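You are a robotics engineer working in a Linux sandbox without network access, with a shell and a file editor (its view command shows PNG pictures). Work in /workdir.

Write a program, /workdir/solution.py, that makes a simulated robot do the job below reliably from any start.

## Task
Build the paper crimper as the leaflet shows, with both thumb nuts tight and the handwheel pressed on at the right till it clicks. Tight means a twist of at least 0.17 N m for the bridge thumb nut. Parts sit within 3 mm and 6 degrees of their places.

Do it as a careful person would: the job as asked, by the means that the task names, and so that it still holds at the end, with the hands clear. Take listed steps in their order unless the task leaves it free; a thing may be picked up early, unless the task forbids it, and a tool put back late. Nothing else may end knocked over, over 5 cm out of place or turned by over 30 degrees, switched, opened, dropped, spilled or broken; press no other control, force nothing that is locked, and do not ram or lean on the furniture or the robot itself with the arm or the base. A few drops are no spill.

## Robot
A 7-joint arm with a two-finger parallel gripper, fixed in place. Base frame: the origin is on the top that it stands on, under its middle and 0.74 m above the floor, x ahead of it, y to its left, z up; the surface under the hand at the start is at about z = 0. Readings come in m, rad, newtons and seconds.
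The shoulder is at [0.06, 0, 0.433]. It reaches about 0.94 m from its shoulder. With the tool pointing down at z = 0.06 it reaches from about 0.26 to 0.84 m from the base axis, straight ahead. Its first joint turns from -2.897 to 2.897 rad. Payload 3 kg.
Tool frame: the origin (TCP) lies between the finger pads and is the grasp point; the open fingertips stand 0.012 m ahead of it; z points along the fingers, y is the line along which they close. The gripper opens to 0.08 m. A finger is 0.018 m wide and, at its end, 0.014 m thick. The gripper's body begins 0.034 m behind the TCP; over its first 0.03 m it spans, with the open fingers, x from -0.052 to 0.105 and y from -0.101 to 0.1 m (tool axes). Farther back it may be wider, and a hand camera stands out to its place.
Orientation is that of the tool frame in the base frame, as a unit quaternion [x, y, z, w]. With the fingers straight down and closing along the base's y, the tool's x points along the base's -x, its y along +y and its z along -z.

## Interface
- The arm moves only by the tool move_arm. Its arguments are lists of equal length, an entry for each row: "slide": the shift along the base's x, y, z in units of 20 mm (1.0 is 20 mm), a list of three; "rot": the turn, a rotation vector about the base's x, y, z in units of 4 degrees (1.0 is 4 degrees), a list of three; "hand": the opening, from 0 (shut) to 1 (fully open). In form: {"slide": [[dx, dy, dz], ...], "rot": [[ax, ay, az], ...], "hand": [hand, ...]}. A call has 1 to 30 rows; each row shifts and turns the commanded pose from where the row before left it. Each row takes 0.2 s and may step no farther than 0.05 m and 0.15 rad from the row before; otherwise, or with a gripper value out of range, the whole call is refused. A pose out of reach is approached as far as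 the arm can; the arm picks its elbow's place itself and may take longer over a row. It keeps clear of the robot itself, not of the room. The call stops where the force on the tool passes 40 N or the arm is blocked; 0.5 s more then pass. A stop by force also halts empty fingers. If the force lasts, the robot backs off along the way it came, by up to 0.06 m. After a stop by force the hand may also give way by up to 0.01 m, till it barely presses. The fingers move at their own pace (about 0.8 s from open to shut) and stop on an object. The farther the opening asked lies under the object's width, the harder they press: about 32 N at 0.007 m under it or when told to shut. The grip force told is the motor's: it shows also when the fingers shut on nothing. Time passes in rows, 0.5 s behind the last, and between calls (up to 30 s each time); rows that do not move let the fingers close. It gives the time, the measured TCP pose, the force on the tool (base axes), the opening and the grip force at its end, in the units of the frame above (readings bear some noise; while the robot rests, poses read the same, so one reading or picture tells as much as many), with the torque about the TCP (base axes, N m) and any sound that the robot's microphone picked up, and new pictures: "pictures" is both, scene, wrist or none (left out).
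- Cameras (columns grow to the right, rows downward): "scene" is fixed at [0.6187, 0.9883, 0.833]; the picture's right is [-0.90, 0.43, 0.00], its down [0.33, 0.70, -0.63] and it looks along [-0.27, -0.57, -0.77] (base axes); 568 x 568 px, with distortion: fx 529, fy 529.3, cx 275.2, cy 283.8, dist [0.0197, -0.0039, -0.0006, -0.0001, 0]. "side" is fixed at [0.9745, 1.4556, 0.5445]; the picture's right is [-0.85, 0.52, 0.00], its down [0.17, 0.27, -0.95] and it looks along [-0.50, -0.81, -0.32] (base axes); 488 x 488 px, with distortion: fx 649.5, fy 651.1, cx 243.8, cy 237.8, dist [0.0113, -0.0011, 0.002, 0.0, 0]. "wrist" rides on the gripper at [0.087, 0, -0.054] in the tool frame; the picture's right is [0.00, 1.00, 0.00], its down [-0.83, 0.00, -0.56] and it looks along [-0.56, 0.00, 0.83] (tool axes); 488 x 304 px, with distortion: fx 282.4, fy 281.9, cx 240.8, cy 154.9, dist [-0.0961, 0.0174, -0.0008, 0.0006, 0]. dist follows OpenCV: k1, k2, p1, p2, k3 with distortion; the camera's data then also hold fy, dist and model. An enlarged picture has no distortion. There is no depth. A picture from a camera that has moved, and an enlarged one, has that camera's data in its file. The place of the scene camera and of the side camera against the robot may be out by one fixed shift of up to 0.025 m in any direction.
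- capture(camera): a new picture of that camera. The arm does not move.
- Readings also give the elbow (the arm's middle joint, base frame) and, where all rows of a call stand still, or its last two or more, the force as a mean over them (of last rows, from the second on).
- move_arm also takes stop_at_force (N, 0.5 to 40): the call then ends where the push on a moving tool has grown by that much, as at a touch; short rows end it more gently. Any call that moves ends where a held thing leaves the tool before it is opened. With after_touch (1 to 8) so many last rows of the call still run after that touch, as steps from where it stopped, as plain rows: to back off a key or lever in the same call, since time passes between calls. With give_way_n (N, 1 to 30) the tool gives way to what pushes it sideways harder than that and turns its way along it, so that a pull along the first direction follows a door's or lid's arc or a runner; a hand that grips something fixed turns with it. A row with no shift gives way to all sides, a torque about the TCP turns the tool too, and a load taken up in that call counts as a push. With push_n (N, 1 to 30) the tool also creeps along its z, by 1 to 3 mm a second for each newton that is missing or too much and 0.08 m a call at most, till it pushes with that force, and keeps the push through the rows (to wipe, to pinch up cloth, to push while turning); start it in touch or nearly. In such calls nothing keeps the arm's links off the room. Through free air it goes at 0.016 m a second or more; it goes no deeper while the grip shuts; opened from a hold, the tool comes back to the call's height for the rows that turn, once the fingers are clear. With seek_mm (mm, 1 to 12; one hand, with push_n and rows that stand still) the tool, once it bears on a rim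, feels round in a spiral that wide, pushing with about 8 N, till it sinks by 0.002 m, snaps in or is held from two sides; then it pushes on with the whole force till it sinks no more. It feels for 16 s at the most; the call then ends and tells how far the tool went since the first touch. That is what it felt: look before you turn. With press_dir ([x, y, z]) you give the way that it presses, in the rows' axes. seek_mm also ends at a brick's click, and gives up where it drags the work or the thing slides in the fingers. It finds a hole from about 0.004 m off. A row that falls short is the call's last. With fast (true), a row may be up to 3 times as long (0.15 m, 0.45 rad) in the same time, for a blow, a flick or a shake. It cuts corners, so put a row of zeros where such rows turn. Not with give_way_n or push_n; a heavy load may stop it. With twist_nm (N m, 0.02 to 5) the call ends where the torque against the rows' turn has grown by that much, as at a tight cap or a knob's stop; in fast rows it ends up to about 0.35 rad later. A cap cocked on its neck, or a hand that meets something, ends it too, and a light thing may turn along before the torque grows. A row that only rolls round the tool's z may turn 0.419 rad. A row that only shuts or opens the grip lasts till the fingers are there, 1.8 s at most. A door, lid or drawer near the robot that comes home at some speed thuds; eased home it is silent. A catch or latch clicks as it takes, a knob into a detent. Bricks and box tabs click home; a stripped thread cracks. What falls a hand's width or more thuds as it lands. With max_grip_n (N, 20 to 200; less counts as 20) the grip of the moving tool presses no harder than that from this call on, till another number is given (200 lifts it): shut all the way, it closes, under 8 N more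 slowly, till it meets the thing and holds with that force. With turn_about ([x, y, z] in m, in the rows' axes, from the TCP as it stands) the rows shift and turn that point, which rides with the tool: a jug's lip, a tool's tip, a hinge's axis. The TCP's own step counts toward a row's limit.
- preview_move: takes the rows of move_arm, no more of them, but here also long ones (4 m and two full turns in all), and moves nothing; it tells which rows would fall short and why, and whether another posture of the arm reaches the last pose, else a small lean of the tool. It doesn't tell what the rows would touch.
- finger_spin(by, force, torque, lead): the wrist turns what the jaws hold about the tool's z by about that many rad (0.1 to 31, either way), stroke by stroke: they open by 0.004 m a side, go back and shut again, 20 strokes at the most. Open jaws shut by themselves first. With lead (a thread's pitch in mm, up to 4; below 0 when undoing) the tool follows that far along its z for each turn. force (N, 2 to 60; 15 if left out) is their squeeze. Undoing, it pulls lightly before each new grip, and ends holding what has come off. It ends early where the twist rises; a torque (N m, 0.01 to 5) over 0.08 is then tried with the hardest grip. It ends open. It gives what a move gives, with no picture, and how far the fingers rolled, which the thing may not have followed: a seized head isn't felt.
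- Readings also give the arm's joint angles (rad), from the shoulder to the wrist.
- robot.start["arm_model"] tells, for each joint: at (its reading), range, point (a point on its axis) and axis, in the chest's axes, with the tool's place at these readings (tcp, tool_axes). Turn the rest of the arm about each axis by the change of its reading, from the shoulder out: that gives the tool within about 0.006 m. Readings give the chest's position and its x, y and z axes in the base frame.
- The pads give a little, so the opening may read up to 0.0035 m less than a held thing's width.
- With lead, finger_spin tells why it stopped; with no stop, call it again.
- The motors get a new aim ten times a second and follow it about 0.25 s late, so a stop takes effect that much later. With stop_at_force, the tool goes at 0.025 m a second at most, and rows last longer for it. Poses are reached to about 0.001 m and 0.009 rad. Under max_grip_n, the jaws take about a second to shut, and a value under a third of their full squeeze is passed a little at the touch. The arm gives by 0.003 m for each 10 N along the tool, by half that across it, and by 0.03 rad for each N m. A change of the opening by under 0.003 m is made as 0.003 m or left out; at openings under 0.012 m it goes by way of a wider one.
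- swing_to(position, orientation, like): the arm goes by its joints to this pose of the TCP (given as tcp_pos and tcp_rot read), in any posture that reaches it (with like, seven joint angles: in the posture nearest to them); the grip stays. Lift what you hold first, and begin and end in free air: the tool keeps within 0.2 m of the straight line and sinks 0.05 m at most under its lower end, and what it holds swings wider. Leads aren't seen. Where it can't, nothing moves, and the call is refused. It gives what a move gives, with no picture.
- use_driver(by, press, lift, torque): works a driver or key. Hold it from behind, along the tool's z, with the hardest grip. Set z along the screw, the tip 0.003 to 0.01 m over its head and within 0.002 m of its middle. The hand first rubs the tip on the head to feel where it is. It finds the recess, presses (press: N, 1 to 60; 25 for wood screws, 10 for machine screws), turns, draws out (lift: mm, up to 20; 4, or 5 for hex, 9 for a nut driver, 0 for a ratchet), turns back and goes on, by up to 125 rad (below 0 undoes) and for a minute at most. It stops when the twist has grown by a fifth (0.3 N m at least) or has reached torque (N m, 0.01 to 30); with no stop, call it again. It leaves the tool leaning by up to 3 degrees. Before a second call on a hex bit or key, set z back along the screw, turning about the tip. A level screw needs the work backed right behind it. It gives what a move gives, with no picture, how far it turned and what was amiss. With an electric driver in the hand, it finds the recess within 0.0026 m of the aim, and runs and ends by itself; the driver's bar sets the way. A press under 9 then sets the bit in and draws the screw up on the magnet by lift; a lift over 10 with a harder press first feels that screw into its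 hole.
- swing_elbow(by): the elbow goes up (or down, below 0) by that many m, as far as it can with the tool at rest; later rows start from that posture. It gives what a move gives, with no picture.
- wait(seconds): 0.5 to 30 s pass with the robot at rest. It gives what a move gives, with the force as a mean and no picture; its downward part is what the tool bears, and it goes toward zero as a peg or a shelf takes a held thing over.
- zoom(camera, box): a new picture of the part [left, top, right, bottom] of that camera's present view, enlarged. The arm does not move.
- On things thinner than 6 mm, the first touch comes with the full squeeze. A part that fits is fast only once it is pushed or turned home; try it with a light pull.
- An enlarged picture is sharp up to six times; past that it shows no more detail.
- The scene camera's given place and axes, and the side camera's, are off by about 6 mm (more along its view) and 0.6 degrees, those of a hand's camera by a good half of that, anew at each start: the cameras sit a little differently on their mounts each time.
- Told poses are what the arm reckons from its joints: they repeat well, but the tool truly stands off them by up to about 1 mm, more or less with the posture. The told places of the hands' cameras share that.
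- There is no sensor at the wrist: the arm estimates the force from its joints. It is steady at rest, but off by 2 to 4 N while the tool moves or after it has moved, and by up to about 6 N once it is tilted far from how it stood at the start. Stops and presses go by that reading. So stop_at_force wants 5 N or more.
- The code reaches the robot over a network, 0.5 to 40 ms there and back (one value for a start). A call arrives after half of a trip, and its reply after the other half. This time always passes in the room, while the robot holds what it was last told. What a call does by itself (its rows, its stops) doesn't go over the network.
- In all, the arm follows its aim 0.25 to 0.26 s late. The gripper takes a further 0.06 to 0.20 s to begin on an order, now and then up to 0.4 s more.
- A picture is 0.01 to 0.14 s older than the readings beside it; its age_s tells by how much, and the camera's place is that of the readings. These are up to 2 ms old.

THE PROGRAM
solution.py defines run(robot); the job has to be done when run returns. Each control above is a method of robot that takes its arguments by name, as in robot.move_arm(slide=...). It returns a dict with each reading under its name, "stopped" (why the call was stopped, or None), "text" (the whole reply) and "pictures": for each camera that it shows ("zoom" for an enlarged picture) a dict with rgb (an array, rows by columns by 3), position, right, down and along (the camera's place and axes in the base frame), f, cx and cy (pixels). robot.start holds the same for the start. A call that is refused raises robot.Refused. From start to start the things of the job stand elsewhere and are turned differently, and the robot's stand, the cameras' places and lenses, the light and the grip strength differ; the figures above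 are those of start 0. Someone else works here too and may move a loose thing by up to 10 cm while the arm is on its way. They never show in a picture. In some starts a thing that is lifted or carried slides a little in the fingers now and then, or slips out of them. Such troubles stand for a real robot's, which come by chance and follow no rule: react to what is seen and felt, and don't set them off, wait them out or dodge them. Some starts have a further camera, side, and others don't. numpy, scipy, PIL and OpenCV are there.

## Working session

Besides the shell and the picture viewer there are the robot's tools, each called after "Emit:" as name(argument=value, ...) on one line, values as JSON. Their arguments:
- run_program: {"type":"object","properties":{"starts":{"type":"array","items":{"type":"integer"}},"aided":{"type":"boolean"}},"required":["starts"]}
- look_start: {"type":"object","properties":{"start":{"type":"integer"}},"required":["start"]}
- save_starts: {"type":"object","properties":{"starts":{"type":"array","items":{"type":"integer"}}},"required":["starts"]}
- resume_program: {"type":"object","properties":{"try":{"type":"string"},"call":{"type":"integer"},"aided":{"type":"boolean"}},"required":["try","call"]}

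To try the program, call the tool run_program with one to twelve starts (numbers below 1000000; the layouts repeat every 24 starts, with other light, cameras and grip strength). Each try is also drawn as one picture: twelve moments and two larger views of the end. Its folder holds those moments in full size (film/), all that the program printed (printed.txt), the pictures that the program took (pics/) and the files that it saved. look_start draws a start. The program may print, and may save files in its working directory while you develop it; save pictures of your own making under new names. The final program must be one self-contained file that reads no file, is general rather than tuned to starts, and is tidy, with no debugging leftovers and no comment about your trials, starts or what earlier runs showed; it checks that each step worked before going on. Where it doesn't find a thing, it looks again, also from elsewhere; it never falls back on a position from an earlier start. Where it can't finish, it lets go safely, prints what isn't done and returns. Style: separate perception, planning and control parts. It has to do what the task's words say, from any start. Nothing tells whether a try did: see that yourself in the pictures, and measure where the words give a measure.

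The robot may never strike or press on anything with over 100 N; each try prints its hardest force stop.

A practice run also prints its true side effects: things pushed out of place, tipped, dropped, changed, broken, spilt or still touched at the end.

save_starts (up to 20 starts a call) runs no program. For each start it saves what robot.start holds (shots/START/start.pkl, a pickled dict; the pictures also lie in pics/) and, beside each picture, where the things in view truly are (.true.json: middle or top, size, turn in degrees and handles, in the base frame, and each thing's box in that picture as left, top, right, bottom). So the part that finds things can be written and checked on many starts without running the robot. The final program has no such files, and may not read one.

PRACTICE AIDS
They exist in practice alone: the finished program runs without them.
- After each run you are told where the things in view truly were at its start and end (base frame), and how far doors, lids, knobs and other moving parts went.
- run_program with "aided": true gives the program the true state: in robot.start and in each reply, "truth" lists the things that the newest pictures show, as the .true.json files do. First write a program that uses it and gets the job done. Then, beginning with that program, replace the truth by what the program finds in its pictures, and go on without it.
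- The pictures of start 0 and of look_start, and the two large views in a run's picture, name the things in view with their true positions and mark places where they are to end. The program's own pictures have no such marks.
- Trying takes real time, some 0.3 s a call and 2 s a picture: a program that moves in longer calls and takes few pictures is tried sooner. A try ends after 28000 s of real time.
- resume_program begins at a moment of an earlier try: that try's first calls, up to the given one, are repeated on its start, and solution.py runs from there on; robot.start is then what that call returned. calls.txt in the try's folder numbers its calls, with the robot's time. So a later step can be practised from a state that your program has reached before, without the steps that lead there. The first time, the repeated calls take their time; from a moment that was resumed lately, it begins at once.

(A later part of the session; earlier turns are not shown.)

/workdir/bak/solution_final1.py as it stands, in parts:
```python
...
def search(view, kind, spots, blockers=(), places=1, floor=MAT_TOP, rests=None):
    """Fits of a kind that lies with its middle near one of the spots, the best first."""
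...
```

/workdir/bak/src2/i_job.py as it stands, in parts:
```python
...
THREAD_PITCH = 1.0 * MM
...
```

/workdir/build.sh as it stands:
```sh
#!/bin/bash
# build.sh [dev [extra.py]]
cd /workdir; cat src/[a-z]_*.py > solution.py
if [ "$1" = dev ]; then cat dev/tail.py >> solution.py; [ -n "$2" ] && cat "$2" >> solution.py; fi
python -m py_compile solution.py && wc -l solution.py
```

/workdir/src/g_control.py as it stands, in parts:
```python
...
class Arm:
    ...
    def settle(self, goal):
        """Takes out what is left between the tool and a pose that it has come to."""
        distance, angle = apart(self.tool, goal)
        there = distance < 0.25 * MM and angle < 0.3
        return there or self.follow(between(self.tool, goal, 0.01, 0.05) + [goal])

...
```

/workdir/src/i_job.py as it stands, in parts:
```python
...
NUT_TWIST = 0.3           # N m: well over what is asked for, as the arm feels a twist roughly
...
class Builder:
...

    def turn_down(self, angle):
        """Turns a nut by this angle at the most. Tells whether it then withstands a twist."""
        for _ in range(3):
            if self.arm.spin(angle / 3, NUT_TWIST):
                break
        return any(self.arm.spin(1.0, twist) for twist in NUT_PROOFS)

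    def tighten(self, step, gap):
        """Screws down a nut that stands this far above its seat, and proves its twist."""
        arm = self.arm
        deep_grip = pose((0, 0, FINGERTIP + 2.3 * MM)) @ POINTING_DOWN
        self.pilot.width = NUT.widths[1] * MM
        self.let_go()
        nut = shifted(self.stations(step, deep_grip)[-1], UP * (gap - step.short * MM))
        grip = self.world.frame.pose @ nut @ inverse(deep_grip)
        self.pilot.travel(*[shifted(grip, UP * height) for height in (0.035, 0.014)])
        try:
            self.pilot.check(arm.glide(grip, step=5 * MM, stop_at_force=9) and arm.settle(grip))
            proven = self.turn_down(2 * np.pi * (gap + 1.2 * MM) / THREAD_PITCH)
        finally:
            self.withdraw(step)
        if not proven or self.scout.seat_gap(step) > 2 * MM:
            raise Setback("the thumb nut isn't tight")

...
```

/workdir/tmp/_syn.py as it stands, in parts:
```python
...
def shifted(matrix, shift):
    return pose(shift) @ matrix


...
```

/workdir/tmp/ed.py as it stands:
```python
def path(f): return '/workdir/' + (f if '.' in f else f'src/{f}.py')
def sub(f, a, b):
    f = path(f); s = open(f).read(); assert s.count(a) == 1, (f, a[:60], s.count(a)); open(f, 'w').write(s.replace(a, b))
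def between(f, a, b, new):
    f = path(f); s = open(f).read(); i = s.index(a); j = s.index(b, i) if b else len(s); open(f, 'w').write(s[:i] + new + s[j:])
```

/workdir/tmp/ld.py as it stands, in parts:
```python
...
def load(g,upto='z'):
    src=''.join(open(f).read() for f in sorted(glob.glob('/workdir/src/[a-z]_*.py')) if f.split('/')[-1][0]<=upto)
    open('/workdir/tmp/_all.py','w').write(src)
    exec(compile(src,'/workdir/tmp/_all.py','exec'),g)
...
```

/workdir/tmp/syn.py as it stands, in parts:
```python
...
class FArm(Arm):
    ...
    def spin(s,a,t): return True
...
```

Emit:
resume_program(try="064_start46", call=384)

```text
start 46: the program ran to its end; ended at 956 s after 1 calls; force stops 0; side effects: crimp wheel is still touched; picture: runs/075_start46/film.png
truly, at the start (base frame, m): paper crimper frame middle [0.263, 0.473, 0.064], turned 90.0 degrees; silver drive roller middle [0.165, 0.701, 0.024], turned -10.0 degrees; gold top roller middle [0.165, 0.253, 0.024], turned 0.0 degrees; white bearing block middle [0.192, 0.349, 0.02], turned -78.0 degrees; black pressure block middle [0.327, 0.175, 0.014], turned -1.0 degrees; white bearing block middle [0.383, 0.521, 0.02], turned 67.0 degrees; black pressure block middle [0.211, 0.727, 0.014], turned -92.0 degrees; silver bridge middle [0.355, 0.273, 0.017], turned 90.0 degrees; black feed plate middle [0.325, 0.618, 0.019], turned -137.0 degrees; bridge thumb nut middle [0.28, 0.262, 0.012], turned 135.0 degrees; bridge thumb nut middle [0.301, 0.73, 0.012], turned 81.0 degrees; black handwheel middle [0.355, 0.749, 0.034], turned -90.0 degrees
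truly, at the end (base frame, m): paper crimper frame middle [0.263, 0.473, 0.064], turned 90.0 degrees; silver drive roller middle [0.245, 0.48, 0.056], turned 179.0 degrees; gold top roller middle [0.246, 0.472, 0.084], turned -180.0 degrees; black pressure block middle [0.245, 0.524, 0.098], turned 89.0 degrees; white bearing block middle [0.245, 0.524, 0.076], turned 90.0 degrees; silver bridge middle [0.246, 0.473, 0.11], turned 90.0 degrees; black feed plate middle [0.295, 0.473, 0.063], turned 90.0 degrees; bridge thumb nut middle [0.226, 0.524, 0.119], turned -129.0 degrees; bridge thumb nut middle [0.264, 0.422, 0.119], turned -88.0 degrees; black handwheel middle [0.246, 0.552, 0.057], turned 0.0 degrees; blue project board middle [0.275, 0.473, 0.011], turned 90.0 degrees; paper crimper leaflet middle [-0.058, 0.437, 0.133], turned 100.0 degrees
time_s: 956.1
tcp_pos: [0.2454, 0.5583, 0.063]
tcp_rot: [0.707, -0.702, 0.058, 0.063]
ft_force: [0.0, 1.5, -1.0]
ft_torque: [0.02, 0.13, 0.14]
gripper_width: 0.0487
grasp_force: 27.0
joint angles: [1.258, 0.826, -0.002, 1.847, -0.077, 0.635, -0.253]
elbow: [0.1491, 0.274, 0.5868]
joints allow a turn about the tool's z of: [2.967, -3.84]
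chest position: [0.0, 0.0001, 0.4331]
chest axes: [[1.0, 0.0, 0.0], [0.0, 1.0, 0.0], [0.0, 0.0, 1.0]]
stops so far: 1, the hardest at 40 N
```

```bash
cd /workdir; cat > solution.py <<'E'
def run(robot):
    print("\n".join(l for l in robot.start["text"].split("\n") if not l.startswith(("chest", "elbow", "tcp_rot"))))
    robot.zoom(camera="wrist", box=[160, 110, 330, 216])
E
```

```text
(no output)
```

Emit:
resume_program(try="064_start46", call=309)

```text
start 46: the program ran to its end; ended at 829 s after 1 calls; force stops 1, the hardest at 40 N; side effects: none; picture: runs/076_start46/film.png
truly, at the start (base frame, m): paper crimper frame middle [0.263, 0.473, 0.064], turned 90.0 degrees; silver drive roller middle [0.165, 0.701, 0.024], turned -10.0 degrees; gold top roller middle [0.165, 0.253, 0.024], turned 0.0 degrees; white bearing block middle [0.192, 0.349, 0.02], turned -78.0 degrees; black pressure block middle [0.327, 0.175, 0.014], turned -1.0 degrees; white bearing block middle [0.383, 0.521, 0.02], turned 67.0 degrees; black pressure block middle [0.211, 0.727, 0.014], turned -92.0 degrees; silver bridge middle [0.355, 0.273, 0.017], turned 90.0 degrees; black feed plate middle [0.325, 0.618, 0.019], turned -137.0 degrees; bridge thumb nut middle [0.28, 0.262, 0.012], turned 135.0 degrees; bridge thumb nut middle [0.301, 0.73, 0.012], turned 81.0 degrees; black handwheel middle [0.355, 0.749, 0.034], turned -90.0 degrees
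truly, at the end (base frame, m): paper crimper frame middle [0.263, 0.473, 0.064], turned 90.0 degrees; silver drive roller middle [0.245, 0.481, 0.056], turned -180.0 degrees; gold top roller middle [0.246, 0.472, 0.084], turned 180.0 degrees; white bearing block middle [0.245, 0.422, 0.076], turned -90.0 degrees; black pressure block middle [0.245, 0.524, 0.098], turned 89.0 degrees; white bearing block middle [0.246, 0.524, 0.076], turned 90.0 degrees; silver bridge middle [0.246, 0.473, 0.11], turned 90.0 degrees; black feed plate middle [0.325, 0.618, 0.019], turned -138.0 degrees; bridge thumb nut middle [0.226, 0.524, 0.119], turned -129.0 degrees; bridge thumb nut middle [0.281, 0.684, 0.012], turned 51.0 degrees; black handwheel middle [0.356, 0.749, 0.034], turned -90.0 degrees; blue project board middle [0.275, 0.473, 0.011], turned 90.0 degrees; paper crimper leaflet middle [-0.058, 0.437, 0.133], turned 100.0 degrees
time_s: 828.8
tcp_pos: [0.2641, 0.4224, 0.1322]
ft_force: [0.2, 0.5, 0.7]
mean force: [0.2, 0.55, 0.66]
ft_torque: [0.08, 0.09, -0.03]
gripper_width: 0.0122
grasp_force: 0.1
joint angles: [1.175, 0.415, -0.044, 2.463, 0.03, 0.272, 0.997]
stops so far: 1, the hardest at 40 N
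fingers rolled: 0.995
strokes: 1
```

Emit:
resume_program(try="064_start46", call=310)

```text
start 46: the program ran to its end; ended at 835 s after 1 calls; force stops 0; side effects: none; picture: runs/077_start46/film.png
truly, at the start (base frame, m): paper crimper frame middle [0.263, 0.473, 0.064], turned 90.0 degrees; silver drive roller middle [0.165, 0.701, 0.024], turned -10.0 degrees; gold top roller middle [0.165, 0.253, 0.024], turned 0.0 degrees; white bearing block middle [0.192, 0.349, 0.02], turned -78.0 degrees; black pressure block middle [0.327, 0.175, 0.014], turned -1.0 degrees; white bearing block middle [0.383, 0.521, 0.02], turned 67.0 degrees; black pressure block middle [0.211, 0.727, 0.014], turned -92.0 degrees; silver bridge middle [0.355, 0.273, 0.017], turned 90.0 degrees; black feed plate middle [0.325, 0.618, 0.019], turned -137.0 degrees; bridge thumb nut middle [0.28, 0.262, 0.012], turned 135.0 degrees; bridge thumb nut middle [0.301, 0.73, 0.012], turned 81.0 degrees; black handwheel middle [0.355, 0.749, 0.034], turned -90.0 degrees
truly, at the end (base frame, m): paper crimper frame middle [0.263, 0.473, 0.064], turned 90.0 degrees; silver drive roller middle [0.245, 0.481, 0.056], turned -180.0 degrees; gold top roller middle [0.246, 0.472, 0.084], turned 180.0 degrees; black pressure block middle [0.245, 0.524, 0.098], turned 89.0 degrees; white bearing block middle [0.246, 0.524, 0.076], turned 90.0 degrees; silver bridge middle [0.246, 0.473, 0.11], turned 90.0 degrees; black feed plate middle [0.325, 0.618, 0.019], turned -138.0 degrees; bridge thumb nut middle [0.226, 0.524, 0.119], turned -129.0 degrees; bridge thumb nut middle [0.281, 0.684, 0.012], turned 51.0 degrees; black handwheel middle [0.356, 0.749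, 0.034], turned -90.0 degrees; blue project board middle [0.275, 0.473, 0.011], turned 90.0 degrees; paper crimper leaflet middle [-0.058, 0.437, 0.133], turned 100.0 degrees
time_s: 835.1
tcp_pos: [0.2641, 0.4215, 0.1322]
ft_force: [-0.2, -0.1, 1.3]
mean force: [-0.13, 0.2, 1.23]
ft_torque: [-0.01, 0.13, 0.01]
gripper_width: 0.0122
grasp_force: 0.1
joint angles: [1.396, 0.428, -0.22, 2.461, 0.298, 0.276, 1.798]
stops so far: 1, the hardest at 40 N
fingers rolled: 0.995
strokes: 1
```

Emit:
resume_program(try="064_start46", call=262)

```text
start 46: the program ran to its end; ended at 588 s after 1 calls; force stops 1, the hardest at 40 N; side effects: none; picture: runs/078_start46/film.png
truly, at the start (base frame, m): paper crimper frame middle [0.263, 0.473, 0.064], turned 90.0 degrees; silver drive roller middle [0.165, 0.701, 0.024], turned -10.0 degrees; gold top roller middle [0.165, 0.253, 0.024], turned 0.0 degrees; white bearing block middle [0.192, 0.349, 0.02], turned -78.0 degrees; black pressure block middle [0.327, 0.175, 0.014], turned -1.0 degrees; white bearing block middle [0.383, 0.521, 0.02], turned 67.0 degrees; black pressure block middle [0.211, 0.727, 0.014], turned -92.0 degrees; silver bridge middle [0.355, 0.273, 0.017], turned 90.0 degrees; black feed plate middle [0.325, 0.618, 0.019], turned -137.0 degrees; bridge thumb nut middle [0.28, 0.262, 0.012], turned 135.0 degrees; bridge thumb nut middle [0.301, 0.73, 0.012], turned 81.0 degrees; black handwheel middle [0.355, 0.749, 0.034], turned -90.0 degrees
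truly, at the end (base frame, m): paper crimper frame middle [0.263, 0.473, 0.064], turned 90.0 degrees; silver drive roller middle [0.245, 0.482, 0.056], turned -180.0 degrees; gold top roller middle [0.246, 0.473, 0.084], turned -180.0 degrees; white bearing block middle [0.245, 0.422, 0.076], turned -90.0 degrees; black pressure block middle [0.245, 0.524, 0.098], turned 89.0 degrees; white bearing block middle [0.245, 0.525, 0.076], turned 90.0 degrees; silver bridge middle [0.246, 0.474, 0.11], turned 90.0 degrees; black feed plate middle [0.325, 0.618, 0.019], turned -138.0 degrees; bridge thumb nut middle [0.226, 0.524, 0.119], turned -129.0 degrees; bridge thumb nut middle [0.301, 0.73, 0.012], turned 81.0 degrees; black handwheel middle [0.355, 0.749, 0.034], turned -90.0 degrees; blue project board middle [0.275, 0.473, 0.011], turned 90.0 degrees; paper crimper leaflet middle [-0.058, 0.437, 0.133], turned 100.0 degrees
time_s: 588.1
tcp_pos: [0.2262, 0.5252, 0.1266]
ft_force: [0.7, -0.7, 0.8]
mean force: [0.57, -0.65, 0.86]
ft_torque: [0.16, 0.1, 0.15]
gripper_width: 0.0377
grasp_force: 0.1
joint angles: [1.066, 0.574, 0.173, 2.178, -0.206, 0.403, 0.265]
stops so far: 1, the hardest at 40 N
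fingers rolled: 0.785
strokes: 2
stopped: the twist at the wrist rose to the torque asked for
```

Emit:
resume_program(try="064_start46", call=261)

```text
start 46: the program ran to its end; ended at 573 s after 1 calls; force stops 1, the hardest at 40 N; side effects: crimp bridge is still touched; picture: runs/079_start46/film.png
truly, at the start (base frame, m): paper crimper frame middle [0.263, 0.473, 0.064], turned 90.0 degrees; silver drive roller middle [0.165, 0.701, 0.024], turned -10.0 degrees; gold top roller middle [0.165, 0.253, 0.024], turned 0.0 degrees; white bearing block middle [0.192, 0.349, 0.02], turned -78.0 degrees; black pressure block middle [0.327, 0.175, 0.014], turned -1.0 degrees; white bearing block middle [0.383, 0.521, 0.02], turned 67.0 degrees; black pressure block middle [0.211, 0.727, 0.014], turned -92.0 degrees; silver bridge middle [0.355, 0.273, 0.017], turned 90.0 degrees; black feed plate middle [0.325, 0.618, 0.019], turned -137.0 degrees; bridge thumb nut middle [0.28, 0.262, 0.012], turned 135.0 degrees; bridge thumb nut middle [0.301, 0.73, 0.012], turned 81.0 degrees; black handwheel middle [0.355, 0.749, 0.034], turned -90.0 degrees
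truly, at the end (base frame, m): paper crimper frame middle [0.263, 0.473, 0.064], turned 90.0 degrees; silver drive roller middle [0.245, 0.482, 0.056], turned -180.0 degrees; gold top roller middle [0.246, 0.473, 0.084], turned -180.0 degrees; black pressure block middle [0.245, 0.524, 0.098], turned 89.0 degrees; white bearing block middle [0.245, 0.525, 0.076], turned 90.0 degrees; silver bridge middle [0.246, 0.474, 0.11], turned 90.0 degrees; black feed plate middle [0.325, 0.618, 0.019], turned -138.0 degrees; bridge thumb nut middle [0.226, 0.524, 0.119], turned -78.0 degrees; bridge thumb nut middle [0.301, 0.73, 0.012], turned 81.0 degrees; black handwheel middle [0.355, 0.749, 0.034], turned -90.0 degrees; blue project board middle [0.275, 0.473, 0.011], turned 90.0 degrees; paper crimper leaflet middle [-0.058, 0.437, 0.133], turned 100.0 degrees
time_s: 573.0
tcp_pos: [0.226, 0.5246, 0.1265]
ft_force: [-0.1, 0.5, 1.4]
ft_torque: [0.0, 0.02, -0.03]
gripper_width: 0.0377
grasp_force: 0.0
joint angles: [0.972, 0.586, 0.257, 2.173, -0.312, 0.422, -0.147]
stops so far: 1, the hardest at 40 N
stopped: the force on the tool passed its limit at 40 N (the readings are from after the stop); the commanded pose is now the measured one
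fingers rolled: 9.25
strokes: 4
```

```bash
cd /workdir; cp bak/solution_final1.py solution.py; cat > tmp/spinstat.py <<'E'
import pickle,glob,re,numpy as np
Z=[]
for f in sorted(glob.glob('runs/0[3-7]*/log.pkl')):
    L=pickle.load(open(f,'rb'))
    if not L or len(L[0])!=3: continue
    out=[]; cur=[]
    for n,kw,o in L+[('x',{},{})]:
        if n=='finger_spin' and isinstance(o,dict):
            if not cur: z0=z
            r=re.search(r'fingers rolled: ([-\d.]+)',o['text']); s=str(o['stopped'])
            cur.append((float(r.group(1)),'T' if 'torque asked' in s else 'F' if 'force' in s else '' if s=='None' else '?',kw['by'],o['tcp_pos'][2]))
        elif cur:
            main=[c for c in cur if c[2]!=1.0]; Z.append(cur[-1][3])
            out.append(f"{z0*1e3:.1f}>{cur[-1][3]*1e3:.1f} {sum(c[0] for c in main):.0f}{''.join(c[1] for c in main)} "+','.join(f'{c[0]:.1f}{c[1]}' for c in cur if c[2]==1.0)); cur=[]
        if isinstance(o,dict) and 'tcp_pos' in o: z=o['tcp_pos'][2]
    if out: print(f.split('/')[1].replace('_start','/'), ' | '.join(out))
print(np.percentile(Z,[0,10,50,90,100]))
E
python tmp/spinstat.py
```

```text
031/0 133.3>126.7 34T 1.0,1.0,0.0T | 133.6>126.7 35T 1.0,0.0T
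031/10 133.5>126.8 34T 1.0,0.0T | 133.4>126.2 37 0.0T
031/11 134.2>134.3 34T 1.0,1.0,0.0T | 134.0>133.4 34T 1.0,0.0T
031/3 132.8>126.1 34T 1.0,0.0T | 132.7>125.7 34T 0.0T
031/4 133.7>128.8 35T 1.0,1.0,0.0T | 133.3>127.9 34T 1.0,0.0T
031/6 132.6>126.8 34T 0.0T | 133.6>128.5 34T 0.0T
031/7 132.7>126.2 38 1.0,0.0T | 133.4>125.9 34T 0.0T
031/8 132.8>126.6 38T 1.0,1.0,0.0T | 133.0>127.2 34T 1.0,0.5T
032/24 133.3>127.0 34T 0.0T | 133.1>128.4 34T 0.0T
032/25 132.8>129.7 35T 1.0,0.0T | 133.6>127.7 36 1.0,0.0T
041/13 132.3>126.5 34T 1.0,0.0T | 132.9>126.4 34T 0.5T
041/14 132.3>128.2 34T 0.0T | 133.0>128.3 34T 0.0T
041/15 132.5>126.1 34T 1.0,0.0T | 132.9>127.6 34T 1.0,1.0,0.0T
041/16 133.3>127.7 35T 1.0,1.0,0.0T | 132.8>126.2 34T 0.0T
041/18 133.6>128.3 34T 0.4T | 132.9>127.5 35T 0.0T
041/22 132.8>126.7 34T 0.0T | 132.9>127.3 34T 0.0T
041/23 133.0>128.5 34T 0.0T | 133.4>129.7 34T 0.0T
055/36 133.4>130.3 43 0.9T | 133.4>127.3 37T 1.0,0.0T
055/38 133.6>128.0 34T 0.0T | 133.1>127.8 34T 0.5T
055/41 133.0>127.4 34T 0.0T | 133.1>126.5 34T 0.0T
055/43 132.2>127.1 34T 0.0T | 132.3>127.1 34T 1.0,0.0T
055/45 132.8>127.7 34T 1.0,0.0T | 132.7>126.2 34T 0.0T
055/57 132.7>128.5 34T 1.0,1.0,0.0T | 132.0>126.8 36 1.0,1.0,0.0T
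057/42 133.5>126.5 35T 0.0T | 133.0>126.5 35T 1.0,0.0T
057/44 132.9>130.0 34T 0.0T | 133.1>129.0 34T 0.0T
057/49 132.5>127.8 36 0.0T | 133.0>127.2 39 1.0,0.0T
057/50 131.5>126.3 33 1.0,0.5T | 132.8>126.2 34T 0.0T
057/53 133.1>128.7 34T 0.0T | 133.0>128.6 34T 0.0T
057/81 134.4>131.5 35T 1.0,1.0,0.0T | 133.7>128.8 34T 0.0T
058/2 128.5>128.2 0?  | 129.1>129.1 0?  | 129.4>129.4 0? 
059/9 133.1>131.8 43 0.1T | 133.4>128.8 41 0.0T
060/9 132.7>128.6 34T 1.0,1.0,0.0T
061/9 132.6>131.5 42 0.0T
071/37 133.4>127.5 34T 0.0T
072/37 133.2>127.0 34T 0.0T | 132.7>128.3 35T 0.5T
072/46 133.3>126.3 36 1.0,0.4T | 132.5>125.9 43 0.2T
[0.1257  0.1262  0.12755 0.12973 0.1343 ]
```

```bash
cd /workdir/tmp; python - <<'E'
from ed import *
between('i_job','    def turn_down(self, angle):','        return any(self.arm.spin','''    def turn_down(self, gap):
        """Turns a nut down through its gap. Tells whether it then withstands a twist.

        The hand drifts as it spins, so it is brought to the nut's height after each third."""
        arm, third = self.arm, (gap + 1.2 * MM) / 3
        for height in arm.tool[2, 3] - np.minimum(third * np.arange(1, 4), gap):
            tight = arm.spin(2 * np.pi * third / THREAD_PITCH, NUT_TWIST)
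            arm.settle(shifted(arm.tool, UP * (height - arm.tool[2, 3])))
            if tight:
                break
''')
sub('i_job','        return any(self.arm.spin(1.0, twist)','        return any(arm.spin(1.0, twist)')
sub('i_job','self.turn_down(2 * np.pi * (gap + 1.2 * MM) / THREAD_PITCH)','self.turn_down(gap)')
sub('i_job','FINGERTIP + 2.3 * MM','FINGERTIP + 3.0 * MM')
E
cd ..; grep -n "def turn_down" -A32 src/i_job.py; ./build.sh dev
```

```text
277:    def turn_down(self, gap):
278-        """Turns a nut down through its gap. Tells whether it then withstands a twist.
279-
280-        The hand drifts as it spins, so it is brought to the nut's height after each third."""
281-        arm, third = self.arm, (gap + 1.2 * MM) / 3
282-        for height in arm.tool[2, 3] - np.minimum(third * np.arange(1, 4), gap):
283-            tight = arm.spin(2 * np.pi * third / THREAD_PITCH, NUT_TWIST)
284-            arm.settle(shifted(arm.tool, UP * (height - arm.tool[2, 3])))
285-            if tight:
286-                break
287-        return any(arm.spin(1.0, twist) for twist in NUT_PROOFS)
288-
289-    def tighten(self, step, gap):
290-        """Screws down a nut that stands this far above its seat, and proves its twist."""
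291-        arm = self.arm
292-        deep_grip = pose((0, 0, FINGERTIP + 3.0 * MM)) @ POINTING_DOWN
293-        self.pilot.width = NUT.widths[1] * MM
294-        self.let_go()
295-        nut = shifted(self.stations(step, deep_grip)[-1], UP * (gap - step.short * MM))
296-        grip = self.world.frame.pose @ nut @ inverse(deep_grip)
297-        self.pilot.travel(*[shifted(grip, UP * height) for height in (0.035, 0.014)])
298-        try:
299-            self.pilot.check(arm.glide(grip, step=5 * MM, stop_at_force=9) and arm.settle(grip))
300-            proven = self.turn_down(gap)
301-        finally:
302-            self.withdraw(step)
303-        if not proven or self.scout.seat_gap(step) > 2 * MM:
304-            raise Setback("the thumb nut isn't tight")
305-
306-    # -- The whole -------------------------------------------------------------------------------
307-
308-    def seat_gap(self, step):
309-        """How far the step's part is from its seat. The wheel is home once it has clicked."""
2942 solution.py
```

Emit:
run_program(starts=[46,51,11,9])

```text
start 46: the program ran to its end; ended at 1207 s after 480 calls; force stops 0; side effects: none; picture: runs/080_start46/film.png
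truly, at the start (base frame, m): paper crimper frame middle [0.263, 0.473, 0.064], turned 90.0 degrees; silver drive roller middle [0.165, 0.701, 0.024], turned -10.0 degrees; gold top roller middle [0.165, 0.253, 0.024], turned 0.0 degrees; white bearing block middle [0.192, 0.349, 0.02], turned -78.0 degrees; black pressure block middle [0.327, 0.175, 0.014], turned -1.0 degrees; white bearing block middle [0.383, 0.521, 0.02], turned 67.0 degrees; black pressure block middle [0.211, 0.727, 0.014], turned -92.0 degrees; silver bridge middle [0.355, 0.273, 0.017], turned 90.0 degrees; black feed plate middle [0.325, 0.618, 0.019], turned -137.0 degrees; bridge thumb nut middle [0.28, 0.262, 0.012], turned 135.0 degrees; bridge thumb nut middle [0.301, 0.73, 0.012], turned 81.0 degrees; black handwheel middle [0.355, 0.749, 0.034], turned -90.0 degrees
truly, at the end (base frame, m): paper crimper frame middle [0.263, 0.473, 0.064], turned 90.0 degrees; silver drive roller middle [0.246, 0.48, 0.056], turned -180.0 degrees; gold top roller middle [0.245, 0.473, 0.084], turned -180.0 degrees; white bearing block middle [0.245, 0.422, 0.076], turned -90.0 degrees; black pressure block middle [0.245, 0.524, 0.098], turned 90.0 degrees; white bearing block middle [0.245, 0.524, 0.076], turned 90.0 degrees; black pressure block middle [0.245, 0.422, 0.098], turned -90.0 degrees; silver bridge middle [0.246, 0.472, 0.11], turned 90.0 degrees; black feed plate middle [0.295, 0.473, 0.063], turned 89.0 degrees; bridge thumb nut middle [0.226, 0.524, 0.119], turned -126.0 degrees; bridge thumb nut middle [0.264, 0.422, 0.119], turned -91.0 degrees; black handwheel middle [0.246, 0.55, 0.056], turned -180.0 degrees; paper crimper leaflet middle [-0.058, 0.437, 0.133], turned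 100.0 degrees
Setback: the silver drive roller has left the jaws.
Setback: the white bearing block has left the jaws.
Setback: the jaws didn't get round the white bearing block.
Setback: the gold top roller has left the jaws.
The paper crimper is built.
MB 864 calls 480 sim 1206.9 cpu 327 wall 1627

start 51: the program ran to its end; ended at 1143 s after 458 calls; force stops 0; side effects: none; picture: runs/080_start51/film.png
truly, at the start (base frame, m): paper crimper frame middle [0.51, -0.185, 0.064], turned -93.0 degrees; silver drive roller middle [0.702, -0.161, 0.024], turned -111.0 degrees; gold top roller middle [0.254, -0.168, 0.024], turned -94.0 degrees; white bearing block middle [0.155, -0.274, 0.02], turned -95.0 degrees; black pressure block middle [0.345, -0.431, 0.014], turned 16.0 degrees; white bearing block middle [0.714, -0.247, 0.02], turned 3.0 degrees; black pressure block middle [0.749, -0.406, 0.014], turned 78.0 degrees; silver bridge middle [0.277, -0.358, 0.017], turned 1.0 degrees; black feed plate middle [0.575, -0.363, 0.019], turned -168.0 degrees; bridge thumb nut middle [0.155, -0.317, 0.012], turned 22.0 degrees; bridge thumb nut middle [0.789, -0.276, 0.012], turned 170.0 degrees; black handwheel middle [0.753, -0.35, 0.034], turned 178.0 degrees; paper crimper leaflet middle [0.441, 0.042, 0.133], turned 8.0 degrees; blue project board middle [0.475, -0.275, 0.011], turned 1.0 degrees
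truly, at the end (base frame, m): paper crimper frame middle [0.51, -0.185, 0.064], turned -93.0 degrees; silver drive roller middle [0.527, -0.193, 0.056], turned -3.0 degrees; gold top roller middle [0.526, -0.186, 0.084], turned -3.0 degrees; white bearing block middle [0.529, -0.135, 0.076], turned -93.0 degrees; black pressure block middle [0.53, -0.135, 0.098], turned 87.0 degrees; white bearing block middle [0.524, -0.237, 0.076], turned -93.0 degrees; black pressure block middle [0.524, -0.236, 0.098], turned -93.0 degrees; silver bridge middle [0.527, -0.185, 0.11], turned 87.0 degrees; black feed plate middle [0.477, -0.184, 0.063], turned 87.0 degrees; bridge thumb nut middle [0.544, -0.238, 0.119], turned -102.0 degrees; bridge thumb nut middle [0.511, -0.134, 0.119], turned -134.0 degrees; black handwheel middle [0.523, -0.263, 0.056], turned -3.0 degrees
Setback: the black pressure block needs another grip.
Setback: the handwheel needs another grip.
The paper crimper is built.
MB 877 calls 458 sim 1142.6 cpu 248 wall 1617

start 11: the program ran to its end; ended at 1040 s after 422 calls; force stops 0; side effects: none; picture: runs/080_start11/film.png
truly, at the start (base frame, m): paper crimper frame middle [0.431, -0.4, 0.064], turned -20.0 degrees; silver drive roller middle [0.643, -0.208, 0.024], turned 89.0 degrees; gold top roller middle [0.195, -0.193, 0.024], turned -93.0 degrees; white bearing block middle [0.099, -0.363, 0.02], turned 134.0 degrees; black pressure block middle [0.326, -0.168, 0.014], turned -79.0 degrees; white bearing block middle [0.756, -0.325, 0.02], turned 100.0 degrees; black pressure block middle [0.497, -0.174, 0.014], turned 141.0 degrees; silver bridge middle [0.209, -0.384, 0.017], turned -2.0 degrees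; black feed plate middle [0.589, -0.422, 0.019], turned -95.0 degrees; bridge thumb nut middle [0.088, -0.244, 0.012], turned 132.0 degrees; bridge thumb nut middle [0.739, -0.267, 0.012], turned 125.0 degrees; black handwheel middle [0.685, -0.399, 0.034], turned 116.0 degrees
truly, at the end (base frame, m): paper crimper frame middle [0.431, -0.4, 0.064], turned -20.0 degrees; silver drive roller middle [0.444, -0.386, 0.056], turned -110.0 degrees; gold top roller middle [0.436, -0.383, 0.084], turned -110.0 degrees; white bearing block middle [0.389, -0.365, 0.076], turned 160.0 degrees; black pressure block middle [0.388, -0.366, 0.098], turned -20.0 degrees; white bearing block middle [0.485, -0.401, 0.076], turned 160.0 degrees; black pressure block middle [0.484, -0.401, 0.098], turned 160.0 degrees; silver bridge middle [0.436, -0.383, 0.11], turned -20.0 degrees; black feed plate middle [0.419, -0.431, 0.063], turned 160.0 degrees; bridge thumb nut middle [0.382, -0.384, 0.119], turned -134.0 degrees; bridge thumb nut middle [0.491, -0.383, 0.119], turned -84.0 degrees; black handwheel middle [0.509, -0.41, 0.056], turned -111.0 degrees; blue project board middle [0.411, -0.31, 0.011], turned -2.0 degrees
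The paper crimper is built.
MB 804 calls 422 sim 1039.6 cpu 207 wall 1453

start 9: the program ran to its end; ended at 1330 s after 533 calls; force stops 1, the hardest at 40 N; side effects: none; picture: runs/080_start9/film.png
truly, at the start (base frame, m): paper crimper frame middle [0.242, -0.256, 0.064], turned -167.0 degrees; silver drive roller middle [0.17, -0.028, 0.024], turned -11.0 degrees; gold top roller middle [0.174, -0.476, 0.024], turned 1.0 degrees; white bearing block middle [0.442, -0.376, 0.02], turned -149.0 degrees; black pressure block middle [0.301, -0.577, 0.014], turned 119.0 degrees; white bearing block middle [0.187, -0.139, 0.02], turned -128.0 degrees; black pressure block middle [0.359, 0.112, 0.014], turned 81.0 degrees; silver bridge middle [0.364, -0.454, 0.017], turned 91.0 degrees; black feed plate middle [0.403, -0.194, 0.019], turned 37.0 degrees; bridge thumb nut middle [0.292, -0.532, 0.012], turned -155.0 degrees; bridge thumb nut middle [0.301, 0.028, 0.012], turned -140.0 degrees; black handwheel middle [0.359, 0.022, 0.034], turned -91.0 degrees; paper crimper leaflet middle [-0.035, -0.367, 0.133], turned 94.0 degrees; blue project board middle [0.282, -0.255, 0.011], turned 91.0 degrees
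truly, at the end (base frame, m): paper crimper frame middle [0.242, -0.255, 0.064], turned -167.0 degrees; silver drive roller middle [0.239, -0.274, 0.056], turned -77.0 degrees; gold top roller middle [0.246, -0.273, 0.084], turned 103.0 degrees; white bearing block middle [0.295, -0.261, 0.076], turned -167.0 degrees; black pressure block middle [0.296, -0.261, 0.098], turned -167.0 degrees; white bearing block middle [0.196, -0.284, 0.076], turned -167.0 degrees; black pressure block middle [0.196, -0.283, 0.098], turned 13.0 degrees; silver bridge middle [0.246, -0.272, 0.11], turned -167.0 degrees; black feed plate middle [0.234, -0.224, 0.063], turned 13.0 degrees; bridge thumb nut middle [0.291, -0.243, 0.119], turned 8.0 degrees; bridge thumb nut middle [0.2, -0.303, 0.119], turned 124.0 degrees; black handwheel middle [0.17, -0.29, 0.056], turned 103.0 degrees; paper crimper leaflet middle [-0.035, -0.367, 0.133], turned 94.0 degrees
Setback: there is no place for the thumb nut.
Setback: the feed plate needs another grip.
The paper crimper is built.
MB 1013 calls 533 sim 1330.1 cpu 385 wall 1794
```

```bash
cd /workdir; python tmp/spinstat.py 2>/dev/null >/dev/null; sed -i "s/runs\/0\[3-7\]\*/runs\/08*/" tmp/spinstat.py; for s in 46 51 11 9; do echo == $s; grep "finger_spin\|seek_mm.*w0.02[34]\|passed its" runs/080_start$s/dev.txt | sed "s/{.*} //; s/fingers rolled/r/; s/the twist at the wrist rose to the torque/T/; s/finger_spin/fs/; s/strokes.*//; s/row 3: it sank.*/sank/" | cut -c1-110; done; grep -B4 -A6 "passed its" runs/080_start9/dev.txt | cut -c1-170; grep -B8 "no place for" runs/080_start9/dev.txt | cut -c1-170
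```

```text
== 46
  #333 move_arm z0.133 f[0.1, -0.2, 1.0] w0.0238  sank
  #344 fs z0.1301 f[0.4, 0.1, 0.5] w0.0379  None r: 11.1 
  #346 fs z0.1289 f[-0.2, 0.4, 2.2] w0.0377  None r: 11.1 
  #348 fs z0.1266 f[0.5, -0.5, -0.1] w0.0377  None r: 11.1 
  #350 fs z0.1291 f[-1.0, -1.4, -0.5] w0.0377  T  r: 0.785 
  #379 move_arm z0.1326 f[0.8, 1.2, 1.9] w0.024  sank
  #390 fs z0.1308 f[-1.2, -0.1, 1.7] w0.0382  None r: 13.16 
  #392 fs z0.1289 f[-0.4, -0.2, 0.9] w0.0382  None r: 13.16 
  #393 fs z0.1274 f[-1.2, 0.0, 1.0] w0.0377  T  r: 7.487 
  #395 fs z0.128 f[-1.5, 0.6, 0.5] w0.0377  None r: 0.995 
  #396 fs z0.1278 f[0.5, -0.3, 0.4] w0.0377  T  r: 0.035 
== 51
  #286 move_arm z0.1321 f[-0.3, 1.1, 1.1] w0.0236  sank
  #297 fs z0.1299 f[2.2, -0.6, 0.5] w0.0376  None r: 12.095 
  #299 fs z0.1284 f[2.7, -0.4, 0.8] w0.0376  None r: 12.095 
  #301 fs z0.1262 f[1.8, -0.5, 0.0] w0.0376  None r: 11.694 
  #303 fs z0.1289 f[2.6, -1.3, 0.8] w0.0376  T  r: 0.035 
  #337 move_arm z0.1343 f[0.7, -1.6, 1.0] w0.0236  sank
  #348 fs z0.1306 f[2.0, -1.2, 0.1] w0.0376  None r: 14.242 
  #350 fs z0.1277 f[1.6, 0.2, -0.8] w0.0376  None r: 14.242 
  #352 fs z0.1279 f[1.7, 0.3, 1.9] w0.0376  T  r: 5.393 
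  #354 fs z0.1276 f[1.4, 2.2, 1.7] w0.0376  None r: 0.995 
  #355 fs z0.1282 f[1.0, 0.4, -0.2] w0.0369  T  r: 0.017 
== 11
  #270 move_arm z0.1333 f[2.5, -0.2, -0.3] w0.0238  sank
  #281 fs z0.1355 f[2.1, -0.8, 0.6] w0.0374  None r: 15.603 
  #283 fs z0.1332 f[2.7, -0.1, -0.7] w0.0374  None r: 15.603 
  #285 fs z0.1298 f[2.9, -0.6, 0.3] w0.0374  T  r: 2.601 
  #287 fs z0.1286 f[2.6, -1.5, 0.7] w0.0374  None r: 0.995 
  #288 fs z0.1286 f[3.7, 0.1, 1.1] w0.0374  T  r: 0.035 
  #345 move_arm z0.1334 f[3.5, -3.2, 0.6] w0.0238  sank
  #356 fs z0.1347 f[2.2, -1.9, -0.6] w0.0374  None r: 16.005 
  #358 fs z0.1319 f[1.4, -0.2, 0.7] w0.0374  None r: 16.005 
  #360 fs z0.13 f[2.9, -1.7, -0.4] w0.0367  T  r: 3.491 
  #362 fs z0.1286 f[3.3, -0.5, -0.7] w0.0374  None r: 0.995 
  #363 fs z0.1287 f[1.6, -1.1, -0.8] w0.0374  T  r: 0.017 
== 9
  #45 move_arm z0.0551 f[2.1, -0.9, 1.2] w0.0  row 16: the force on the tool passed its l 
  #376 move_arm z0.134 f[0.6, -0.2, 1.3] w0.0237  sank
  #387 fs z0.1313 f[1.3, -0.3, 0.9] w0.0377  None r: 15.848 
  #388 fs z0.1294 f[2.5, 0.1, 0.0] w0.0377  None r: 15.848 
  #390 fs z0.1285 f[-0.1, -0.8, -1.4] w0.0378  T  r: 6.126 
  #392 fs z0.1276 f[1.7, 1.3, -0.4] w0.0377  None r: 0.995 
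  #393 fs z0.1274 f[1.5, 1.1, 1.1] w0.0378  T  r: 0.035 
  #422 move_arm z0.133 f[-0.9, 0.7, 0.5] w0.0242  sank
  #433 fs z0.131 f[-0.3, -0.3, -0.1] w0.0382  None r: 15.359 
  #435 fs z0.1297 f[1.5, -1.0, 0.1] w0.0384  None r: 15.359 
  #437 fs z0.128 f[0.2, 0.3, -1.6] w0.0378  T  r: 3.299 
  #438 fs z0.1284 f[1.2, -0.5, -2.1] w0.0378  None r: 0.995 
  #439 fs z0.128 f[1.0, 0.1, 0.3] w0.0377  None r: 0.995 
  #440 fs z0.1279 f[1.6, -1.1, -0.6] w0.0377  T  r: 0.035 
  #33 preview_move {} z0 fNone wNone  None would fall short: row 1 (row 1: the arm would meet the robot's body; short by 0.024 m and 0.0 rad; another posture of the arm r
  #37 preview_move {} z0 fNone wNone  None would fall short: row 1 (row 1: the arm would meet the robot's body; short by 0.006 m and 0.0 rad; another posture of the arm r
  #42 [16] loose roller q0.66 (s0.60 c0.79 v1.00 e236) d0.4 0.0 1.3 -0.6 8.8 0.1 at [169.4 -26.9  23.2] up[0. 0. 1.]
  #42 [17] loose roller q0.59 (s0.54 c0.78 v0.97 e209) d0.0 0.1 -0.0 0.1 -0.0 0.1 at [169.5 -42.8  23.2] up[-0. -0.  1.]
  #45 move_arm {'give_way_n': 8} z0.0551 f[2.1, -0.9, 1.2] w0.0  row 16: the force on the tool passed its l 
#47 t114 survey 
  #58 [18] loose roller q0.76 (s0.70 c0.89 v1.00 e152) d1.5 1.2 3.2 1.1 -8.7 -0.2 at [179.6 -43.4  26.3] up[0.  0.2 1. ]
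  #58 [19] loose roller q0.83 (s0.77 c0.93 v1.00 e162) d0.1 -0.0 0.4 -0.3 -2.3 0.1 at [179.2 -27.4  25.1] up[ 0.  -0.2  1. ]
  #58 [20] loose roller q0.76 (s0.70 c0.89 v1.00 e151) d0.3 0.0 1.0 -0.1 0.5 0.0 at [179.6 -43.3  26.1] up[-0.   0.2  1. ]
  #58 ID1 silver drive roller q0.83 up[ 0.  -0.2  1. ] hd90 
  #61 preview_move {} z0 fNone wNone  None would fall short: row 1 (row 1: the arm would meet the robot's body; short by 0.026 m and 0.0 rad; another posture of the arm r
  #330 [103] loose nut q0.81 (s1.00 c0.61 v1.00 e53) d-0.6 -0.1 -0.1 -0.0 -0.0 -2.7 at [301.4  28.4  12. ] up[-0.  0.  1.]
  #330 [104] loose nut q0.48 (s0.30 c0.81 v1.00 e26) d-0.1 -1.2 -1.0 -16.7 -1.9 -5.1 at [301.2  31.9  18.5] up[1.  0.  0.3]
  #330 [105] loose nut q0.50 (s0.55 c0.61 v1.00 e49) d0.1 0.0 3.0 0.6 -0.7 1.8 at [301.4  28.4  12. ] up[-0.  0. -1.]
  #330 ID11 thumb nut q0.81 up[-0.  0.  1.] hd2 
  #334 [106] loose nut q0.95 (s0.96 c0.78 v1.00 e133) d0.0 -0.1 0.1 0.0 0.1 -0.2 at [301.4  28.3  12.1] up[-0.  0.  1.]
#334 t618 take thumb nut p10 r0 w24 [-5. 10.] c3.4
#340 t627 put_down 
  #341 [107] held nut q0.97 (s0.95 c0.99 v0.89 e69) d-0.1 0.9 -0.2 -0.0 0.4 0.0
Setback: there is no place for the thumb nut.
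```

```bash
cd /workdir; cat > tmp/rk.py <<'E'
import pickle,glob,numpy as np
for f in sorted(glob.glob('runs/0[4-8]*/log.pkl')):
    L=pickle.load(open(f,'rb'))
    if not L or len(L[0])!=3: continue
    for i,(n,kw,o) in enumerate(L):
        if not isinstance(o,dict): continue
        if 'give_way_n' in kw:
            print(f.split('/')[1],i+1,'from',np.round(p*1e3),'asked',np.round(np.sum(kw['slide'],0)*20),'went',np.round((o['tcp_pos']-p)*1e3),o['ft_force'],str(o['stopped'])[:50],o.get('heard',''))
        if 'tcp_pos' in o: p=np.array(o['tcp_pos'])
E
python tmp/rk.py; sed -n '/^#4[0-9] \|^  #4[0-9] /,/^#1[0-9][0-9]/p' runs/080_start9/dev.txt | grep -v "loose\|held\|frame" | cut -c1-150 | head -24; ls runs/080_start9/pics | sed -n 1,50p | grep png | tr '\n' ' '
```

```text
040_start9 7 from [156. -36.  45.] asked [40.  0.  0.] went [40. -1.  7.] [2.0, -1.8, -0.2] None 
040_start9 9 from [196. -37.  52.] asked [40.  0.  0.] went [40.  0. -0.] [2.1, -0.7, -0.1] None 
043_start9 129 from [165. -27.  48.] asked [40.  0.  0.] went [40. -1.  2.] [2.2, -2.1, -0.8] None 
043_start9 166 from [164. -27.  49.] asked [40.  0.  0.] went [40.  0.  1.] [-0.2, -3.0, 0.5] None 
043_start9 203 from [165. -27.  49.] asked [40.  0.  0.] went [39.  0.  1.] [1.2, -1.9, -0.6] None 
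043_start9 231 from [164. -27.  49.] asked [40.  0.  0.] went [40.  0.  2.] [1.4, -2.3, 1.1] None 
043_start9 259 from [164. -26.  48.] asked [40.  0.  0.] went [41. -0.  2.] [-0.8, -0.7, 1.5] None 
043_start9 287 from [165. -26.  48.] asked [40.  0.  0.] went [40. -0.  3.] [1.1, -0.5, 0.4] None 
043_start9 403 from [164. -26.  48.] asked [40.  0.  0.] went [40.  1.  3.] [1.4, -2.9, 0.4] None 
043_start9 431 from [164. -26.  49.] asked [40.  0.  0.] went [12. -1.  3.] [2.7, -1.0, 0.0] stopped in row 8: the force on the tool passed its 
043_start9 459 from [165. -26.  48.] asked [40.  0.  0.] went [40.  0.  1.] [0.7, -2.4, 0.6] None 
043_start9 496 from [164. -27.  49.] asked [40.  0.  0.] went [41.  1.  2.] [0.0, -2.6, -1.2] None 
043_start9 589 from [165. -27.  50.] asked [40.  0.  0.] went [39. -1.  1.] [1.6, -1.7, 0.6] None 
043_start9 626 from [164. -27.  48.] asked [40.  0.  0.] went [40. -0.  2.] [0.7, -0.5, -0.6] None 
043_start9 654 from [165. -27.  48.] asked [40.  0.  0.] went [39.  1.  7.] [1.6, -1.4, -0.1] None 
043_start9 682 from [165. -26.  48.] asked [40.  0.  0.] went [40. -0.  5.] [1.8, -1.7, -0.2] None 
043_start9 710 from [164. -28.  49.] asked [40.  0.  0.] went [10.  0.  2.] [0.4, -1.9, 1.3] stopped in row 8: the force on the tool passed its 
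043_start9 738 from [164. -27.  49.] asked [40.  0.  0.] went [40.  0.  1.] [0.4, -1.3, 0.9] None 
049_start9 48 from [151. -28.  41.] asked [40.  0.  0.] went [40. -0.  8.] [2.1, -0.7, 0.2] None 
055_start57 44 from [152. -28.  40.] asked [40.  0.  0.] went [39.  0.  9.] [-1.0, 0.4, 1.5] None 
057_start81 49 from [156. -28.  45.] asked [40.  0.  0.] went [39.  0.  4.] [-1.5, -1.0, -1.1] None 
059_start9 45 from [152. -27.  41.] asked [40.  0.  0.] went [39. -0.  6.] [2.1, -0.9, 0.2] None 
080_start9 45 from [158. -27.  46.] asked [40.  0.  0.] went [28.  0. 10.] [2.1, -0.9, 1.2] stopped in row 16: the force on the tool passed it 
080_start9 77 from [181. -27.  54.] asked [40.  0.  0.] went [41.  1. -0.] [1.8, -0.4, 2.8] None 
080_start9 109 from [153. -28.  40.] asked [40.  0.  0.] went [39. -0. 11.] [1.8, -2.0, 0.3] None 
  #45 move_arm {'give_way_n': 8} z0.0551 f[2.1, -0.9, 1.2] w0.0  row 16: the force on the tool passed its l 
#47 t114 survey 
  #58 ID1 silver drive roller q0.83 up[ 0.  -0.2  1. ] hd90 
  #61 preview_move {} z0 fNone wNone  None would fall short: row 1 (row 1: the arm would meet the robot's body; short by 0.026 m and 0.0 rad; another 
  #65 preview_move {} z0 fNone wNone  None would fall short: row 1 (row 1: the arm would meet the robot's body; short by 0.009 m and 0.0 rad; another 
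  #69 preview_move {} z0 fNone wNone  None would fall short: row 1 (row 1: the arm would meet the robot's body; short by 0.042 m and 0.0 rad; another 
  #76 move_arm {'stop_at_force': 8} z0.0537 f[0.9, -1.5, 1.1] w0.0  row 17: the force on the tool changed by a 
#79 t186 survey 
  #90 ID2 silver drive roller q0.80 up[-0.  0.  1.] hd90 
  #93 preview_move {} z0 fNone wNone  None would fall short: row 1 (row 1: the arm would meet the robot's body; short by 0.035 m and 0.0 rad; another 
  #97 preview_move {} z0 fNone wNone  None would fall short: row 1 (row 1: the arm would meet the robot's body; short by 0.021 m and 0.0 rad; another 
  #101 preview_move {} z0 fNone wNone  None would fall short: row 1 (row 1: the arm would meet the robot's body; short by 0.006 m and 0.0 rad; another
#111 t260 survey 
000_scene.png 000_side.png 000_wrist.png 001_scene.png 004_wrist.png 007_zoom.png 009_zoom.png 011_zoom.png 013_zoom.png 016_zoom.png 018_zoom.png 021_scene.png 022_zoom.png 023_zoom.png 024_zoom.png 025_zoom.png 026_zoom.png 029_wrist.png 032_zoom.png 051_zoom.png 062_scene.png 063_zoom.png 064_zoom.png 065_zoom.png 066_zoom.png 
```

```bash
cd /workdir; ./build.sh; awk 'length>100' solution.py | wc -l; grep -n "open(\|pickle\|truth\|DEV" solution.py | head; python -m pyflakes solution.py 2>&1 | head -5; cp solution.py bak/solution_final2.py; cp -r src bak/src14; diff bak/solution_final1.py solution.py | grep -c '^[<>]'
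```

```text
2839 solution.py
0
python3.13: No module named pyflakes
49
```

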